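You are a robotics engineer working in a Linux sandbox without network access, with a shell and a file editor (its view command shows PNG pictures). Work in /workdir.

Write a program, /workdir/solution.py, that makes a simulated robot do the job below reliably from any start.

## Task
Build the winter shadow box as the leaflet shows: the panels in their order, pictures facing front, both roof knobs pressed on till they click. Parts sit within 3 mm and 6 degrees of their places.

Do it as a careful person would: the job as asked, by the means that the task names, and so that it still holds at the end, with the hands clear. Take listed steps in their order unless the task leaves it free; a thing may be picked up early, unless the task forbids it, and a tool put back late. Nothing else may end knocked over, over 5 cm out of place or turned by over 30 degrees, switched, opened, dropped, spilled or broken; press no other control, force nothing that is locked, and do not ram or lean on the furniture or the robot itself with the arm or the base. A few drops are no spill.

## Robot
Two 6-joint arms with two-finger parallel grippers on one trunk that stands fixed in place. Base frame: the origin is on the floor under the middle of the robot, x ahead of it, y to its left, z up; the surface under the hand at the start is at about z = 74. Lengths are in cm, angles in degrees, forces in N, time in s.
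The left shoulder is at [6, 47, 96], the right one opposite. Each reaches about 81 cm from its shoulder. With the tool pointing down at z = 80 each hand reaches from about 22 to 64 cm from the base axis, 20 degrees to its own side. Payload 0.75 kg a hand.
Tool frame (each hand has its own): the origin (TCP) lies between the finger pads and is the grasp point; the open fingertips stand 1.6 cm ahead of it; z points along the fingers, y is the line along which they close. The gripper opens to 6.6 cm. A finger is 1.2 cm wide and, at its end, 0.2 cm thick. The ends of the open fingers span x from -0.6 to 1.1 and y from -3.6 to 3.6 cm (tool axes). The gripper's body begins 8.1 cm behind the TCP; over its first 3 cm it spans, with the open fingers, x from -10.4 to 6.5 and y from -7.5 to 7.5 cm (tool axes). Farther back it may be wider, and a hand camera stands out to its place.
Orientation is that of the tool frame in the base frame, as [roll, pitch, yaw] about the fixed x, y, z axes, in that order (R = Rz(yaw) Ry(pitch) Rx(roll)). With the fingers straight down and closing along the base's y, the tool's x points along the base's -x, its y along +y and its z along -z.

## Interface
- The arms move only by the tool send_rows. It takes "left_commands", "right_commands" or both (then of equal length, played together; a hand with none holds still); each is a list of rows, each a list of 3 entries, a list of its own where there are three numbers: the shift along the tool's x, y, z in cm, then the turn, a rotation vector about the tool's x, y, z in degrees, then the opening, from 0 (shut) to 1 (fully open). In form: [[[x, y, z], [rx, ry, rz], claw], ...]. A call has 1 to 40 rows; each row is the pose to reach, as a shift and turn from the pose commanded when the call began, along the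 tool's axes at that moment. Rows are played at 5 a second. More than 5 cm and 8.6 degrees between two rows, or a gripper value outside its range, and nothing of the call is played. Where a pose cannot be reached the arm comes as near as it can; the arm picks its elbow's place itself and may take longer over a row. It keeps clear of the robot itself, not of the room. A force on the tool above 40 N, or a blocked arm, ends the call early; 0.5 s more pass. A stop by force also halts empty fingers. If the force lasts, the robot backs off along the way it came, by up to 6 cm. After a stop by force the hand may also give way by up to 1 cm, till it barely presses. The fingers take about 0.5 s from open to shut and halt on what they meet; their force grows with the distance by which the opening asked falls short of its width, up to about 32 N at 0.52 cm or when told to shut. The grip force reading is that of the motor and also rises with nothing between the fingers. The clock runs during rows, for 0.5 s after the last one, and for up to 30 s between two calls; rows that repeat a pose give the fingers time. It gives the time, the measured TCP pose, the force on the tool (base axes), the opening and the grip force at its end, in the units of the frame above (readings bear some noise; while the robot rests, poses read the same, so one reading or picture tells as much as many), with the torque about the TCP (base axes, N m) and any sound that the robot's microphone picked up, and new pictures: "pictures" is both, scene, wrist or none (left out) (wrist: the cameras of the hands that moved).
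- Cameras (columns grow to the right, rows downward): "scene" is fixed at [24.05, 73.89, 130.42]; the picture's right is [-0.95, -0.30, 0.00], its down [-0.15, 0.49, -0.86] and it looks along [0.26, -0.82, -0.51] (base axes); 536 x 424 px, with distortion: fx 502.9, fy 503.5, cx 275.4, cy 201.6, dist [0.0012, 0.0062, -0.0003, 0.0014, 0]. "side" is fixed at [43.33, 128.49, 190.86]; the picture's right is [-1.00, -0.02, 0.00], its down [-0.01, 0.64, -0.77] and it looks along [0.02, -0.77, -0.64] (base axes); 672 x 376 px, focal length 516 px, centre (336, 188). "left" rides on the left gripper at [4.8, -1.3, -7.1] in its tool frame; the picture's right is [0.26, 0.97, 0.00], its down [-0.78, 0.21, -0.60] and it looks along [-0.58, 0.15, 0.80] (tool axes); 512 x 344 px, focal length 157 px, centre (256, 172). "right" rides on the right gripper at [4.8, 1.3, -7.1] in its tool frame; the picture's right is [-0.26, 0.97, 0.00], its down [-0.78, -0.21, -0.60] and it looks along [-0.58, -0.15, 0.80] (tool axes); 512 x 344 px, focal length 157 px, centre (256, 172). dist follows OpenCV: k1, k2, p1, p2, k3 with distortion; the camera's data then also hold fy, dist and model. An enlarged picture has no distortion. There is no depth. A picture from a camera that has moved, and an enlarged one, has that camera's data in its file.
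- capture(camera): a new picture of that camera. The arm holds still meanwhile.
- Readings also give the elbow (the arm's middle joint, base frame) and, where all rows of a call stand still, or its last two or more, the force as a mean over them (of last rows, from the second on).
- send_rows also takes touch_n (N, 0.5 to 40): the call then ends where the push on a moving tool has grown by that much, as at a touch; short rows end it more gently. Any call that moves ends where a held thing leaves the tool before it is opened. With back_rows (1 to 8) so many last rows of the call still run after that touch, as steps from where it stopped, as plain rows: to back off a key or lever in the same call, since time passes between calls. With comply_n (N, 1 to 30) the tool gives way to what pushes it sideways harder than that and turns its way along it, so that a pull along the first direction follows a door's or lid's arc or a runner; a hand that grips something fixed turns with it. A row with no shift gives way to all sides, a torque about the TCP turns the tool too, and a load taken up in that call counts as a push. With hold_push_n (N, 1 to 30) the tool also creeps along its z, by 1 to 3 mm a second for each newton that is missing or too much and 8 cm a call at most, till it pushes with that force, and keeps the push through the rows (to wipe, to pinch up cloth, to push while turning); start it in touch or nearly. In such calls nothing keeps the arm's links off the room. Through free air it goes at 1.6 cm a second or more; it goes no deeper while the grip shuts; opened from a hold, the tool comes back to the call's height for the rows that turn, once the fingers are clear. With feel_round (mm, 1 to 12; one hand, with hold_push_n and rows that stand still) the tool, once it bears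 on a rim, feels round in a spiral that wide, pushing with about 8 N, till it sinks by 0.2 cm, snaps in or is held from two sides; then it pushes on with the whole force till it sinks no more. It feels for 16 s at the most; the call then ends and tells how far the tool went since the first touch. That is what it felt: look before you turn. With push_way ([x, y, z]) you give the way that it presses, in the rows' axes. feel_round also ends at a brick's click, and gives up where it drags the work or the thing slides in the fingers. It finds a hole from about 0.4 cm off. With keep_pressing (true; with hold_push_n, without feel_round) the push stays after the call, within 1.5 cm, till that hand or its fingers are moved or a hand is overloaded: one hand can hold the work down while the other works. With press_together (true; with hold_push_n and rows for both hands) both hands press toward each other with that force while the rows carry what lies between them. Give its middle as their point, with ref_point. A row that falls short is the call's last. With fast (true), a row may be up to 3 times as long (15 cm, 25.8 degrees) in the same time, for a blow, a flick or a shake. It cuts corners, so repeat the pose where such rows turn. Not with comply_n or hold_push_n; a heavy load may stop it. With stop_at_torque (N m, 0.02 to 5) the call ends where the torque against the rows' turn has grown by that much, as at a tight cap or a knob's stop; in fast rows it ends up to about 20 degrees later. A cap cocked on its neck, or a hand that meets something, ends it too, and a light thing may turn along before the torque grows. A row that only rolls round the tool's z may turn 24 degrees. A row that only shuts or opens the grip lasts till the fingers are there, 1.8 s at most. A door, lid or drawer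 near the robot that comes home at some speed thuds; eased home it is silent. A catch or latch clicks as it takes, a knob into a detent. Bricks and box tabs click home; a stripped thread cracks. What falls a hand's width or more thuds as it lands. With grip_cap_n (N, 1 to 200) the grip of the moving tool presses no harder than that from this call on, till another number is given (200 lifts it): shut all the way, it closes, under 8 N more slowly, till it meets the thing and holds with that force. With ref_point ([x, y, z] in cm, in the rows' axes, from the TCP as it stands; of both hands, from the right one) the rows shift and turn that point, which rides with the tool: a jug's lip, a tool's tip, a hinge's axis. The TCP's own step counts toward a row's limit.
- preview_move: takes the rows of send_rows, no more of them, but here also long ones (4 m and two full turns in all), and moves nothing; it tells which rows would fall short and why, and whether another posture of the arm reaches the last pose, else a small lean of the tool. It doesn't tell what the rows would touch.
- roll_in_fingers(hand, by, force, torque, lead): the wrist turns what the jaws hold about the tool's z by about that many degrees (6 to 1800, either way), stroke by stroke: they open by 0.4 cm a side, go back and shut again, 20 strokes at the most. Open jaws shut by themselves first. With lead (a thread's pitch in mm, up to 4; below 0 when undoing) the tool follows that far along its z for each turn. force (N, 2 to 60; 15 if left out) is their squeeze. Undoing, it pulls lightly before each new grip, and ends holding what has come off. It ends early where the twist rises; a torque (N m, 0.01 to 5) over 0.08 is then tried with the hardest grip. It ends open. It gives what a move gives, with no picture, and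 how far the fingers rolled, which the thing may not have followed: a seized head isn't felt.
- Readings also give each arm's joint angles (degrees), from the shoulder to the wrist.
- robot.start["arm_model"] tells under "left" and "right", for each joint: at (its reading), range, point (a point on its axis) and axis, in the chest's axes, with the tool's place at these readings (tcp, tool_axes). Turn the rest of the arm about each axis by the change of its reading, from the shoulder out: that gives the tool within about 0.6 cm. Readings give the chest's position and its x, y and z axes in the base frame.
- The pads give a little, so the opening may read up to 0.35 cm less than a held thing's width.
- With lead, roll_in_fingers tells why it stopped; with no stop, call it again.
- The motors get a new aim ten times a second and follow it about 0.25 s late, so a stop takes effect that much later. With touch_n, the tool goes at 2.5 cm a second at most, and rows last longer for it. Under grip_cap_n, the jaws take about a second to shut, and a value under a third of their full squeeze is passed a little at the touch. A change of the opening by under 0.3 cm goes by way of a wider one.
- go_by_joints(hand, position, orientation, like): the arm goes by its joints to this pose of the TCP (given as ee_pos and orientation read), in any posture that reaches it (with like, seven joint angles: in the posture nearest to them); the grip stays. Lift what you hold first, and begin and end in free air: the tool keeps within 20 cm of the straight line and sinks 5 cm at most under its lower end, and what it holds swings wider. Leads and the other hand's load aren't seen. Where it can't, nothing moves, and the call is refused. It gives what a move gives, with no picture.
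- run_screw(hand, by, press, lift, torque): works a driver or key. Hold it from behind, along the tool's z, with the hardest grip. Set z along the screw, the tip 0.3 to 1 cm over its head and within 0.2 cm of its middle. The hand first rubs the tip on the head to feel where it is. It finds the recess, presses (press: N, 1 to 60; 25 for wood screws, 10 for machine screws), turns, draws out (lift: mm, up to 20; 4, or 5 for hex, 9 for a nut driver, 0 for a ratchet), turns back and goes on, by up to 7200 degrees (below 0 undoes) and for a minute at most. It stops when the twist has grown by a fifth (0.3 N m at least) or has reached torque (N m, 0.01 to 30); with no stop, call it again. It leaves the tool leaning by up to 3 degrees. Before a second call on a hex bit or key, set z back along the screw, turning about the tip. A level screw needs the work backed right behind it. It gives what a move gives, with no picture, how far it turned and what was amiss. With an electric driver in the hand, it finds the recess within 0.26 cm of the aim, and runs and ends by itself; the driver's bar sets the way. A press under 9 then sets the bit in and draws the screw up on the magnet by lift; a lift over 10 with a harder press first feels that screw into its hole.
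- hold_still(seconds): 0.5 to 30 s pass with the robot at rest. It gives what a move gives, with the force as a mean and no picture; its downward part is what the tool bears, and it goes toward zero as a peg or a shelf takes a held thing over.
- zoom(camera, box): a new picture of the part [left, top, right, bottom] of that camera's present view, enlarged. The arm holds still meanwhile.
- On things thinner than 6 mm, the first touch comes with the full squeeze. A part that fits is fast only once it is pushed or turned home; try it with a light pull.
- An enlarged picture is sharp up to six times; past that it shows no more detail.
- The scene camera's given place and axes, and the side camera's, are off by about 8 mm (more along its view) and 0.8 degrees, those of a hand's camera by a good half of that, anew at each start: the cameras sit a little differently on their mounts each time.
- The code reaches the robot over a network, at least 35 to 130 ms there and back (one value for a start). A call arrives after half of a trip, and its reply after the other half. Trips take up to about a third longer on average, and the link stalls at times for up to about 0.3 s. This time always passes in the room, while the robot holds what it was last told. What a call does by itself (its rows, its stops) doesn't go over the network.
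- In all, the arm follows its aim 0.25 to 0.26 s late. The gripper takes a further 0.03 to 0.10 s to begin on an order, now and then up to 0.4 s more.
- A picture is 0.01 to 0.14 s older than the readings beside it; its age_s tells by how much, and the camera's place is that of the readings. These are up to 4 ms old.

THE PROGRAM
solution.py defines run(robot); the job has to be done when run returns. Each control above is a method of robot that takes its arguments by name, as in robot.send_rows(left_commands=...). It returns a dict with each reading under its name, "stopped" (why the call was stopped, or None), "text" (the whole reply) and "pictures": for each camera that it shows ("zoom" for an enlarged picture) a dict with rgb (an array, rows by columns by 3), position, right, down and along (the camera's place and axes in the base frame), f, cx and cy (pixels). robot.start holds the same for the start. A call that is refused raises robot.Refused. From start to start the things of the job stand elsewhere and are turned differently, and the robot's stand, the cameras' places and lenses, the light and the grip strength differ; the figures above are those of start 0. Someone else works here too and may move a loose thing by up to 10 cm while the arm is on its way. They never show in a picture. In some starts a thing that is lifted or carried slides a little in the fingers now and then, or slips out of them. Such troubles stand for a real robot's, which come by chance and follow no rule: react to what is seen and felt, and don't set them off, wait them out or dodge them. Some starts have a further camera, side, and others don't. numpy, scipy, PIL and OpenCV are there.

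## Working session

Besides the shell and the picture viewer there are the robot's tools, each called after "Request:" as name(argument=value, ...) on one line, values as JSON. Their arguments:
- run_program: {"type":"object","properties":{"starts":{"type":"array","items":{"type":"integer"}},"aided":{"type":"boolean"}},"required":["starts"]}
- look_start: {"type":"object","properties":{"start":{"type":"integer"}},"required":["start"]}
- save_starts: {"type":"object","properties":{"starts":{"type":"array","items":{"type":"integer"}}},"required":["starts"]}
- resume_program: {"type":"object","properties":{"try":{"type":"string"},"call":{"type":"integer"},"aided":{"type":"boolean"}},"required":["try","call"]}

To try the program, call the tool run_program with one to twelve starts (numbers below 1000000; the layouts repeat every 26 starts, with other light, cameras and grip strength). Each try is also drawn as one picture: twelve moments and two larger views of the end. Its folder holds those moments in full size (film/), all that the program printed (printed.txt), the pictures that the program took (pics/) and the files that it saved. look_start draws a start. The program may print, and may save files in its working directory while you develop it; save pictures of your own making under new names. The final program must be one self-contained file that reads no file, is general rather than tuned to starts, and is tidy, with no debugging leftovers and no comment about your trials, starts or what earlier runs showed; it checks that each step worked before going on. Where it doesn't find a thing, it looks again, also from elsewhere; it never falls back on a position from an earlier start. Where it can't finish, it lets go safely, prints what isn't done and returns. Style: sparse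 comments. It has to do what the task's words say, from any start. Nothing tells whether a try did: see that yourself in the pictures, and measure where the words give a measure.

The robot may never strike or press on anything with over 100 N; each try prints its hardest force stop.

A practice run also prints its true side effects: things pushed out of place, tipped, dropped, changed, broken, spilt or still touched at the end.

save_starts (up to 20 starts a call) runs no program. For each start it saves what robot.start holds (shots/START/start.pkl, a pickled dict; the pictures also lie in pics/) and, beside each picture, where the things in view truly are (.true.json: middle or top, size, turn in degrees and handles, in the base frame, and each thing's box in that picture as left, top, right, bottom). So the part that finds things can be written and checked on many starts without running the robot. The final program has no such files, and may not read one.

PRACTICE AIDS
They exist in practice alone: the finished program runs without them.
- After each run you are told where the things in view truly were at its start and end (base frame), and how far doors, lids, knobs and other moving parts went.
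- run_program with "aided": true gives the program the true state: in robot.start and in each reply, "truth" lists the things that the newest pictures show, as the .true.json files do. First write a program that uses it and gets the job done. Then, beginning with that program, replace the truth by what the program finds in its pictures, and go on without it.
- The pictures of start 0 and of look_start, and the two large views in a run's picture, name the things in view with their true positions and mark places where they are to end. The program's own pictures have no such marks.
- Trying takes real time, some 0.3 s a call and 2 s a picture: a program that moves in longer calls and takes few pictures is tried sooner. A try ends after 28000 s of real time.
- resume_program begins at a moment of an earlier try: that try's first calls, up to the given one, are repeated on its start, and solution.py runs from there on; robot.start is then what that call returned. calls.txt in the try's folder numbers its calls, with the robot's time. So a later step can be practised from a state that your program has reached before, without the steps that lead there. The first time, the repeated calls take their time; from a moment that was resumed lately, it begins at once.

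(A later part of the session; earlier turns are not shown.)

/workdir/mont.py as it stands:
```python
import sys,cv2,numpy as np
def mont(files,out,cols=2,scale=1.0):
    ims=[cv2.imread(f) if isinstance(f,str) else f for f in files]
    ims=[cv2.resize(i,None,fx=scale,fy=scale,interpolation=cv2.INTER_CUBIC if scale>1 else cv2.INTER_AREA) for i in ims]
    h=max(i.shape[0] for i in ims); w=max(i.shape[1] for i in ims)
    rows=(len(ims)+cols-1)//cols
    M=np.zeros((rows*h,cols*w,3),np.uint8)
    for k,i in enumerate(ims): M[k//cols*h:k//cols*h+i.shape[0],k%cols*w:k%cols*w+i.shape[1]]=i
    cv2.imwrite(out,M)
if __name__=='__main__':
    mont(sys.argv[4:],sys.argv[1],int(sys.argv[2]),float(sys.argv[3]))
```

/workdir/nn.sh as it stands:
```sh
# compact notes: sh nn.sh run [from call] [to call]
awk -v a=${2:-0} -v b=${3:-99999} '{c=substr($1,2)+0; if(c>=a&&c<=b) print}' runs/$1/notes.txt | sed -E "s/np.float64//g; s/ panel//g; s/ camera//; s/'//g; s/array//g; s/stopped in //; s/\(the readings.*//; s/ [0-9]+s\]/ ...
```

Request:
run_program(starts=[5,8,10,11,15,23,24,42])

```text
start 5: the program ran to its end; ended at 71 s after 48 calls; force stops 0; side effects: none; picture: runs/013_start5/film.png
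truly, at the start (base frame, cm): grooved frame middle [49.8, -15.0, 81.3], turned 89.0 degrees; arch panel middle [59.8, 1.8, 79.6], turned -91.0 degrees; snowman panel middle [65.9, -32.7, 79.6], turned -91.0 degrees; fir panel middle [45.5, 2.0, 79.6], turned -91.0 degrees; cottage panel middle [52.1, -32.5, 79.6], turned -91.0 degrees; tower panel middle [66.5, 1.7, 79.6], turned -91.0 degrees; mountain panel middle [59.1, -32.6, 79.6], turned -91.0 degrees; sky panel middle [52.4, 1.9, 79.6], turned -91.0 degrees; roof board middle [55.9, -56.1, 75.6], turned 139.0 degrees; battery tea light middle [40.8, 17.8, 76.4], turned -60.0 degrees; battery tea light middle [68.6, -8.4, 76.4], turned 16.0 degrees; roof knob middle [45.8, -35.7, 75.6], turned -2.0 degrees; roof knob middle [43.7, -43.0, 75.6], turned 57.0 degrees; slotted kit board middle [55.3, -15.4, 75.1], turned -91.0 degrees
truly, at the end (base frame, cm): grooved frame middle [49.8, -15.0, 81.3], turned 89.0 degrees; arch panel middle [59.8, 1.8, 79.6], turned -91.0 degrees; snowman panel middle [65.9, -32.7, 79.6], turned -91.0 degrees; fir panel middle [45.5, 2.0, 79.6], turned -91.0 degrees; cottage panel middle [52.1, -32.5, 79.6], turned -91.0 degrees; tower panel middle [66.5, 1.7, 79.6], turned -91.0 degrees; mountain panel middle [59.1, -32.6, 79.6], turned -91.0 degrees; sky panel middle [52.4, 1.9, 79.6], turned -91.0 degrees; roof board middle [55.9, -56.1, 75.6], turned 139.0 degrees; battery tea light middle [40.8, 17.8, 76.4], turned -60.0 degrees; battery tea light middle [68.6, -8.4, 76.4], turned 16.0 degrees; roof knob middle [45.8, -35.7, 75.6], turned -2.0 degrees; roof knob middle [43.7, -43.0, 75.6], turned 57.0 degrees; slotted kit board middle [55.3, -15.4, 75.1], turned -91.0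 degrees
cpu 2 wall 84

start 8: the program ran to its end; ended at 65 s after 44 calls; force stops 0; side effects: none; picture: runs/013_start8/film.png
truly, at the start (base frame, cm): grooved frame middle [38.4, -6.5, 81.1], turned 47.0 degrees; arch panel middle [59.7, 15.2, 79.6], turned -90.0 degrees; snowman panel middle [66.3, -19.2, 79.6], turned -90.0 degrees; fir panel middle [45.5, 15.2, 79.6], turned -90.0 degrees; cottage panel middle [52.5, -19.2, 79.6], turned -90.0 degrees; tower panel middle [66.5, 15.2, 79.6], turned -90.0 degrees; mountain panel middle [59.5, -19.2, 79.6], turned -90.0 degrees; sky panel middle [52.3, 15.2, 79.6], turned -90.0 degrees; roof board middle [66.4, -42.3, 75.7], turned -64.0 degrees; battery tea light middle [44.5, 26.7, 76.4], turned -169.0 degrees; battery tea light middle [66.2, 30.5, 76.4], turned -175.0 degrees; roof knob middle [45.0, -21.0, 75.6], turned 90.0 degrees; roof knob middle [45.0, -29.0, 75.6], turned 90.0 degrees; slotted kit board middle [55.5, -2.0, 75.1], turned -90.0 degrees
truly, at the end (base frame, cm): grooved frame middle [38.4, -6.5, 81.1], turned 47.0 degrees; arch panel middle [59.7, 15.2, 79.6], turned -90.0 degrees; snowman panel middle [66.3, -19.2, 79.6], turned -90.0 degrees; fir panel middle [45.5, 15.2, 79.6], turned -90.0 degrees; cottage panel middle [52.5, -19.2, 79.6], turned -90.0 degrees; tower panel middle [66.5, 15.2, 79.6], turned -90.0 degrees; mountain panel middle [59.5, -19.2, 79.6], turned -90.0 degrees; sky panel middle [52.3, 15.2, 79.6], turned -90.0 degrees; roof board middle [66.4, -42.3, 75.7], turned -64.0 degrees; battery tea light middle [44.5, 26.7, 76.4], turned -169.0 degrees; battery tea light middle [66.2, 30.5, 76.4], turned -175.0 degrees; roof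 knob middle [45.0, -21.0, 75.6], turned 90.0 degrees; roof knob middle [45.0, -29.0, 75.6], turned 90.0 degrees; slotted kit board middle [55.5, -2.0, 75.1], turned -90.0 degrees
cpu 2 wall 74

start 10: the program ran to its end; ended at 63 s after 44 calls; force stops 0; side effects: none; picture: runs/013_start10/film.png
truly, at the start (base frame, cm): grooved frame middle [57.1, -2.2, 81.3], turned -91.0 degrees; arch panel middle [60.0, 15.0, 79.6], turned -91.0 degrees; snowman panel middle [66.0, -19.5, 79.6], turned -91.0 degrees; fir panel middle [45.8, 15.2, 79.6], turned -91.0 degrees; cottage panel middle [52.2, -19.3, 79.6], turned -91.0 degrees; tower panel middle [66.8, 14.8, 79.6], turned -91.0 degrees; mountain panel middle [59.2, -19.4, 79.6], turned -91.0 degrees; sky panel middle [52.6, 15.1, 79.6], turned -91.0 degrees; roof board middle [50.7, -41.4, 75.7], turned -5.0 degrees; battery tea light middle [43.3, 2.4, 76.4], turned -99.0 degrees; battery tea light middle [62.4, 26.5, 76.4], turned -147.0 degrees; roof knob middle [44.6, -21.0, 75.6], turned 89.0 degrees; roof knob middle [44.7, -31.0, 75.6], turned -125.0 degrees; folded blue t-shirt middle [59.7, 75.0, 77.1], turned -89.0 degrees; folded blue t-shirt middle [60.7, 75.4, 75.0], turned -91.0 degrees; slotted kit board middle [55.5, -2.2, 75.1], turned -91.0 degrees
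truly, at the end (base frame, cm): grooved frame middle [57.1, -2.2, 81.3], turned -91.0 degrees; arch panel middle [60.0, 15.0, 79.6], turned -91.0 degrees; snowman panel middle [66.0, -19.5, 79.6], turned -91.0 degrees; fir panel middle [45.8, 15.2, 79.6], turned -91.0 degrees; cottage panel middle [52.2, -19.3, 79.6], turned -91.0 degrees; tower panel middle [66.8, 14.8, 79.6], turned -91.0 degrees; mountain panel middle [59.2, -19.4, 79.6], turned -91.0 degrees; sky panel middle [52.6, 15.1, 79.6], turned -91.0 degrees; roof board middle [50.7, -41.4, 75.7], turned -5.0 degrees; battery tea light middle [43.3, 2.4, 76.4], turned -99.0 degrees; battery tea light middle [62.4, 26.5, 76.4], turned -147.0 degrees; roof knob middle [44.6, -21.0, 75.6], turned 89.0 degrees; roof knob middle [44.7, -31.0, 75.6], turned -125.0 degrees; slotted kit board middle [55.5, -2.2, 75.1], turned -91.0 degrees
cpu 2 wall 71

start 11: the program ran to its end; ended at 72 s after 51 calls; force stops 0; side effects: none; picture: runs/013_start11/film.png
truly, at the start (base frame, cm): grooved frame middle [61.9, -7.2, 81.3], turned -84.0 degrees; arch panel middle [59.7, 10.2, 79.6], turned -90.0 degrees; snowman panel middle [66.3, -24.2, 79.6], turned -90.0 degrees; fir panel middle [45.5, 10.2, 79.6], turned -90.0 degrees; cottage panel middle [52.5, -24.2, 79.6], turned -90.0 degrees; tower panel middle [66.5, 10.2, 79.6], turned -90.0 degrees; mountain panel middle [59.5, -24.2, 79.6], turned -90.0 degrees; sky panel middle [52.3, 10.2, 79.6], turned -90.0 degrees; roof board middle [68.7, -45.4, 75.7], turned 85.0 degrees; battery tea light middle [41.2, -4.5, 76.4], turned -89.0 degrees; battery tea light middle [30.0, 4.7, 75.8], turned -38.0 degrees; roof knob middle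 [44.9, -27.1, 75.6], turned 86.0 degrees; roof knob middle [45.0, -34.0, 75.6], turned 90.0 degrees; slotted kit board middle [55.5, -7.0, 75.1], turned -90.0 degrees
truly, at the end (base frame, cm): grooved frame middle [61.9, -7.2, 81.3], turned -84.0 degrees; arch panel middle [59.7, 10.2, 79.6], turned -90.0 degrees; snowman panel middle [66.3, -24.2, 79.6], turned -90.0 degrees; fir panel middle [45.5, 10.2, 79.6], turned -90.0 degrees; cottage panel middle [52.5, -24.2, 79.6], turned -90.0 degrees; tower panel middle [66.5, 10.2, 79.6], turned -90.0 degrees; mountain panel middle [59.5, -24.2, 79.6], turned -90.0 degrees; sky panel middle [52.3, 10.2, 79.6], turned -90.0 degrees; roof board middle [68.7, -45.4, 75.7], turned 85.0 degrees; battery tea light middle [41.2, -4.5, 76.4], turned -89.0 degrees; battery tea light middle [30.0, 4.7, 75.8], turned -38.0 degrees; roof knob middle [44.9, -27.1, 75.6], turned 86.0 degrees; roof knob middle [45.0, -34.0, 75.6], turned 90.0 degrees; slotted kit board middle [55.5, -7.0, 75.1], turned -90.0 degrees
cpu 2 wall 87

start 15: the program ran to its end; ended at 70 s after 48 calls; force stops 0; side effects: none; picture: runs/013_start15/film.png
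truly, at the start (base frame, cm): grooved frame middle [44.0, -11.1, 81.1], turned -81.0 degrees; arch panel middle [64.7, 10.2, 79.6], turned -90.0 degrees; snowman panel middle [71.3, -24.2, 79.6], turned -90.0 degrees; fir panel middle [50.5, 10.2, 79.6], turned -90.0 degrees; cottage panel middle [57.5, -24.2, 79.6], turned -90.0 degrees; tower panel middle [71.5, 10.2, 79.6], turned -90.0 degrees; mountain panel middle [64.5, -24.2, 79.6], turned -90.0 degrees; sky panel middle [57.3, 10.2, 79.6], turned -90.0 degrees; roof board middle [58.3, -44.8, 75.7], turned 16.0 degrees; battery tea light middle [51.9, 20.6, 76.4], turned 19.0 degrees; battery tea light middle [63.2, 37.3, 75.8], turned -76.0 degrees; roof knob middle [50.4, -27.8, 75.6], turned -107.0 degrees; roof knob middle [49.9, -32.4, 75.6], turned 135.0 degrees; folded blue t-shirt middle [64.7, 70.1, 77.1], turned -89.0 degrees; folded blue t-shirt middle [65.7, 70.5, 75.0], turned -91.0 degrees
truly, at the end (base frame, cm): grooved frame middle [44.0, -11.1, 81.1], turned -81.0 degrees; arch panel middle [64.7, 10.2, 79.6], turned -90.0 degrees; snowman panel middle [71.3, -24.2, 79.6], turned -90.0 degrees; fir panel middle [50.5, 10.2, 79.6], turned -90.0 degrees; cottage panel middle [57.5, -24.2, 79.6], turned -90.0 degrees; tower panel middle [71.5, 10.2, 79.6], turned -90.0 degrees; mountain panel middle [64.5, -24.2, 79.6], turned -90.0 degrees; sky panel middle [57.3, 10.2, 79.6], turned -90.0 degrees; roof board middle [58.3, -44.8, 75.7], turned 16.0 degrees; battery tea light middle [51.9, 20.6, 76.4], turned 19.0 degrees; battery tea light middle [63.2, 37.3, 75.8], turned -76.0 degrees; roof knob middle [50.4, -27.8, 75.6], turned -107.0 degrees; roof knob middle [49.9, -32.4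, 75.6], turned 135.0 degrees; slotted kit board middle [60.5, -7.0, 75.1], turned -90.0 degrees
cpu 2 wall 86

start 23: the program ran to its end; ended at 63 s after 44 calls; force stops 0; side effects: none; picture: runs/013_start23/film.png
truly, at the start (base frame, cm): grooved frame middle [39.2, -6.7, 81.1], turned 94.0 degrees; arch panel middle [64.0, 12.8, 79.6], turned -89.0 degrees; snowman panel middle [71.3, -21.5, 79.6], turned -89.0 degrees; fir panel middle [49.8, 12.5, 79.6], turned -89.0 degrees; cottage panel middle [57.5, -21.8, 79.6], turned -89.0 degrees; tower panel middle [70.8, 12.9, 79.6], turned -89.0 degrees; mountain panel middle [64.5, -21.6, 79.6], turned -89.0 degrees; sky panel middle [56.6, 12.6, 79.6], turned -89.0 degrees; roof board middle [57.2, -43.5, 75.7], turned 159.0 degrees; battery tea light middle [52.0, 30.5, 76.4], turned 4.0 degrees; battery tea light middle [71.9, 29.5, 76.4], turned -24.0 degrees; roof knob middle [51.0, -22.5, 75.6], turned 178.0 degrees; roof knob middle [50.2, -31.7, 75.6], turned 91.0 degrees; slotted kit board middle [60.2, -4.5, 75.1], turned -89.0 degrees
truly, at the end (base frame, cm): grooved frame middle [39.2, -6.7, 81.1], turned 94.0 degrees; arch panel middle [64.0, 12.8, 79.6], turned -89.0 degrees; snowman panel middle [71.3, -21.5, 79.6], turned -89.0 degrees; fir panel middle [49.8, 12.5, 79.6], turned -89.0 degrees; cottage panel middle [57.5, -21.8, 79.6], turned -89.0 degrees; tower panel middle [70.8, 12.9, 79.6], turned -89.0 degrees; mountain panel middle [64.5, -21.6, 79.6], turned -89.0 degrees; sky panel middle [56.6, 12.6, 79.6], turned -89.0 degrees; roof board middle [57.2, -43.5, 75.7], turned 159.0 degrees; battery tea light middle [52.0, 30.5, 76.4], turned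 4.0 degrees; battery tea light middle [71.9, 29.5, 76.4], turned -24.0 degrees; roof knob middle [51.0, -22.5, 75.6], turned 178.0 degrees; roof knob middle [50.2, -31.7, 75.6], turned 91.0 degrees; slotted kit board middle [60.2, -4.5, 75.1], turned -89.0 degrees
cpu 2 wall 78

start 24: the program ran to its end; ended at 62 s after 44 calls; force stops 0; side effects: none; picture: runs/013_start24/film.png
truly, at the start (base frame, cm): grooved frame middle [37.7, -7.5, 81.1], turned -14.0 degrees; arch panel middle [59.8, 11.3, 79.6], turned -90.0 degrees; snowman panel middle [66.4, -23.1, 79.6], turned -90.0 degrees; fir panel middle [45.5, 11.2, 79.6], turned -90.0 degrees; cottage panel middle [52.6, -23.2, 79.6], turned -90.0 degrees; tower panel middle [66.5, 11.3, 79.6], turned -90.0 degrees; mountain panel middle [59.6, -23.1, 79.6], turned -90.0 degrees; sky panel middle [52.3, 11.2, 79.6], turned -90.0 degrees; roof board middle [62.6, -47.6, 75.6], turned -171.0 degrees; battery tea light middle [39.2, 15.6, 76.2], turned 109.0 degrees; battery tea light middle [58.3, 32.1, 76.4], turned 149.0 degrees; roof knob middle [45.1, -25.0, 75.6], turned 90.0 degrees; roof knob middle [45.1, -33.0, 75.6], turned 90.0 degrees; slotted kit board middle [55.6, -6.0, 75.1], turned -90.0 degrees
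truly, at the end (base frame, cm): grooved frame middle [37.7, -7.5, 81.1], turned -14.0 degrees; arch panel middle [59.8, 11.3, 79.6], turned -90.0 degrees; snowman panel middle [66.4, -23.1, 79.6], turned -90.0 degrees; fir panel middle [45.5, 11.2, 79.6], turned -90.0 degrees; cottage panel middle [52.6, -23.2, 79.6], turned -90.0 degrees; tower panel middle [66.5, 11.3, 79.6], turned -90.0 degrees; mountain panel middle [59.6, -23.1, 79.6], turned -90.0 degrees; sky panel middle [52.3, 11.2, 79.6], turned -90.0 degrees; roof board middle [62.6, -47.6, 75.6], turned -171.0 degrees; battery tea light middle [39.2, 15.6, 76.2], turned 109.0 degrees; battery tea light middle [58.3, 32.1, 76.4], turned 149.0 degrees; roof knob middle [45.1, -25.0, 75.6], turned 90.0 degrees; roof knob middle [45.1, -33.0, 75.6], turned 90.0 degrees; slotted kit board middle [55.6, -6.0, 75.1], turned -90.0 degrees
cpu 2 wall 74

start 42: the program ran to its end; ended at 64 s after 44 calls; force stops 0; side effects: none; picture: runs/013_start42/film.png
truly, at the start (base frame, cm): grooved frame middle [45.3, -11.4, 81.1], turned 99.0 degrees; arch panel middle [64.7, 10.2, 79.6], turned -90.0 degrees; snowman panel middle [71.3, -24.2, 79.6], turned -90.0 degrees; fir panel middle [50.5, 10.2, 79.6], turned -90.0 degrees; cottage panel middle [57.5, -24.2, 79.6], turned -90.0 degrees; tower panel middle [71.5, 10.2, 79.6], turned -90.0 degrees; mountain panel middle [64.5, -24.2, 79.6], turned -90.0 degrees; sky panel middle [57.3, 10.2, 79.6], turned -90.0 degrees; roof board middle [64.8, -44.8, 75.7], turned -80.0 degrees; battery tea light middle [55.2, 34.0, 75.8], turned 120.0 degrees; battery tea light middle [47.9, 32.7, 76.2], turned -122.0 degrees; roof knob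 middle [50.0, -26.0, 75.6], turned 90.0 degrees; roof knob middle [50.0, -34.0, 75.6], turned 90.0 degrees; slotted kit board middle [60.5, -7.0, 75.1], turned -90.0 degrees
truly, at the end (base frame, cm): grooved frame middle [45.3, -11.4, 81.1], turned 99.0 degrees; arch panel middle [64.7, 10.2, 79.6], turned -90.0 degrees; snowman panel middle [71.3, -24.2, 79.6], turned -90.0 degrees; fir panel middle [50.5, 10.2, 79.6], turned -90.0 degrees; cottage panel middle [57.5, -24.2, 79.6], turned -90.0 degrees; tower panel middle [71.5, 10.2, 79.6], turned -90.0 degrees; mountain panel middle [64.5, -24.2, 79.6], turned -90.0 degrees; sky panel middle [57.3, 10.2, 79.6], turned -90.0 degrees; roof board middle [64.8, -44.8, 75.7], turned -80.0 degrees; battery tea light middle [55.2, 34.0, 75.8], turned 120.0 degrees; battery tea light middle [47.9, 32.7, 76.2], turned -122.0 degrees; roof knob middle [50.0, -26.0, 75.6], turned 90.0 degrees; roof knob middle [50.0, -34.0, 75.6], turned 90.0 degrees; slotted kit board middle [60.5, -7.0, 75.1], turned -90.0 degrees
cpu 2 wall 79
```

```bash
cd /workdir && cat > v/s.py <<'E'
import pickle,sys,numpy as np,cv2
rows=[]
for r in sys.argv[1:]:
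    L=pickle.load(open(f'runs/{r}/log.pkl','rb'))
    ims=[cv2.imdecode(d['pictures']['zoom']['rgb'],1)[...,::-1] for n,k,d in L if n=='zoom' and k['box'][0]==116]
    rows+= [np.hstack(ims[:3]),np.hstack(ims[3:6])]
cv2.imwrite('v/m.png',np.vstack(rows))
E
python3 v/s.py 013_start15; for s in 5 11 15; do sh nn.sh 013_start$s | grep fingers | tr '\n' ';'; echo; done
```

```text
 4 fingers left dict_values .9178716266441063 4.64 -1.27 -6.69 ; 7 fingers left dict_values .9578611345473459 4.65 -1.27 -6.69 ; 11 fingers right dict_values 4.75 1.22 -6.92 ; 14 fingers right dict_values .9578300910712813 4.81 1.32 -7.63 ; 18 fingers right dict_values .8494047887148691 4.81 1.32 -7.62 ;
 4 fingers left dict_values 4.7 -1.28 -7.08 ; 7 fingers left dict_values .8190818124521096 4.56 -1.21 -6.68 ; 11 fingers left dict_values 4.56 -1.21 -6.68 ; 14 fingers left dict_values .7781791209222244 4.56 -1.21 -6.68 ; 18 fingers right dict_values .9068330644969658 4.46 1.4 -7.19 ; 21 fingers right dict_values .9371704548755335 4.46 1.42 -7.18 ;
 4 fingers left dict_values 4.73 -1.31 -7.05 ; 7 fingers left dict_values .9757432409306158 4.99 -1.43 -6.8 ; 11 fingers left dict_values .7640051430521639 4.99 -1.43 -6.79 ; 15 fingers right dict_values .9153486524842245 5.07 1.37 -7.85 ; 18 fingers right dict_values .9576564574999428 5.07 1.4 -7.85 ;
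```

View /workdir/v/m.png

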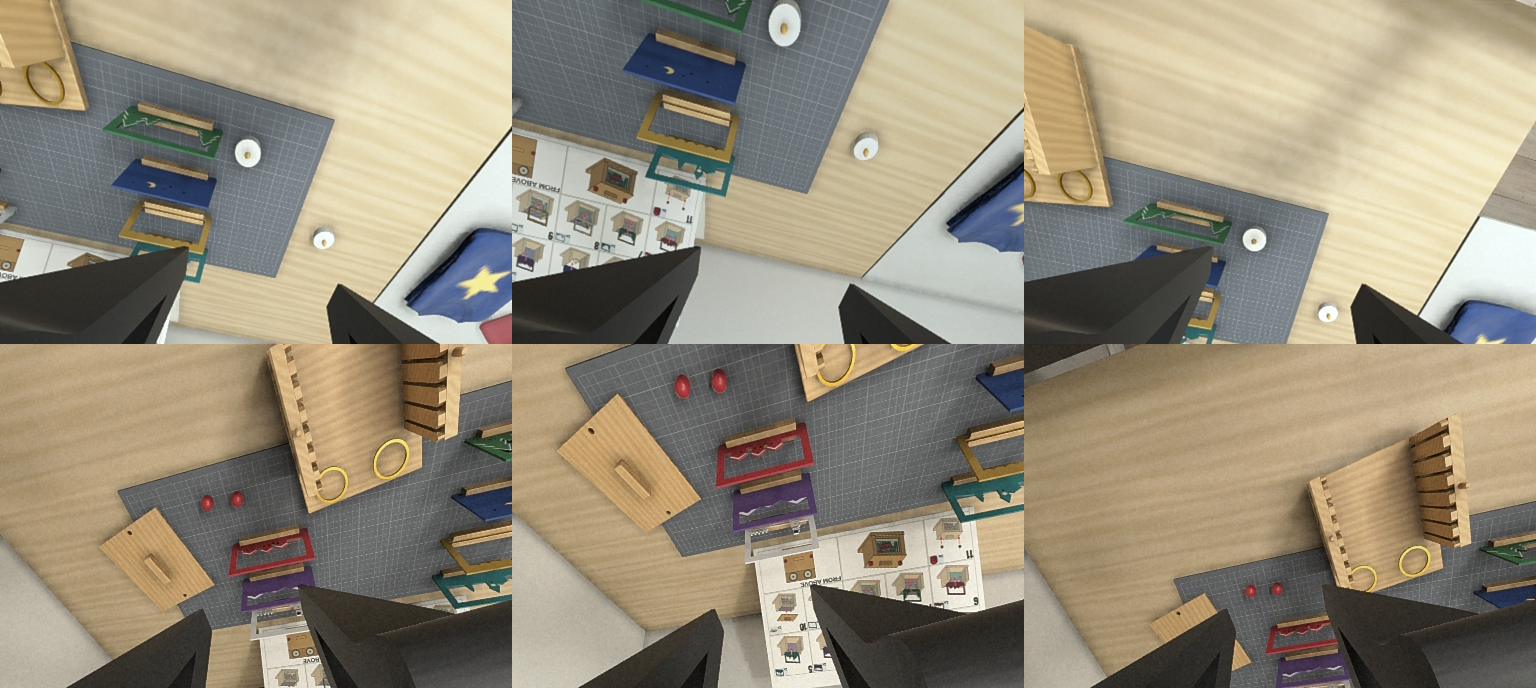

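```bash
cd /workdir && python3 mont.py v/m.png 3 1 runs/013_start11/o0004.jpg runs/013_start11/o0011.jpg runs/013_start11/o0014.jpg runs/013_start5/o0011.jpg runs/013_start15/o0004.jpg runs/013_start15/o0011.jpg
```

```text
(no output)
```

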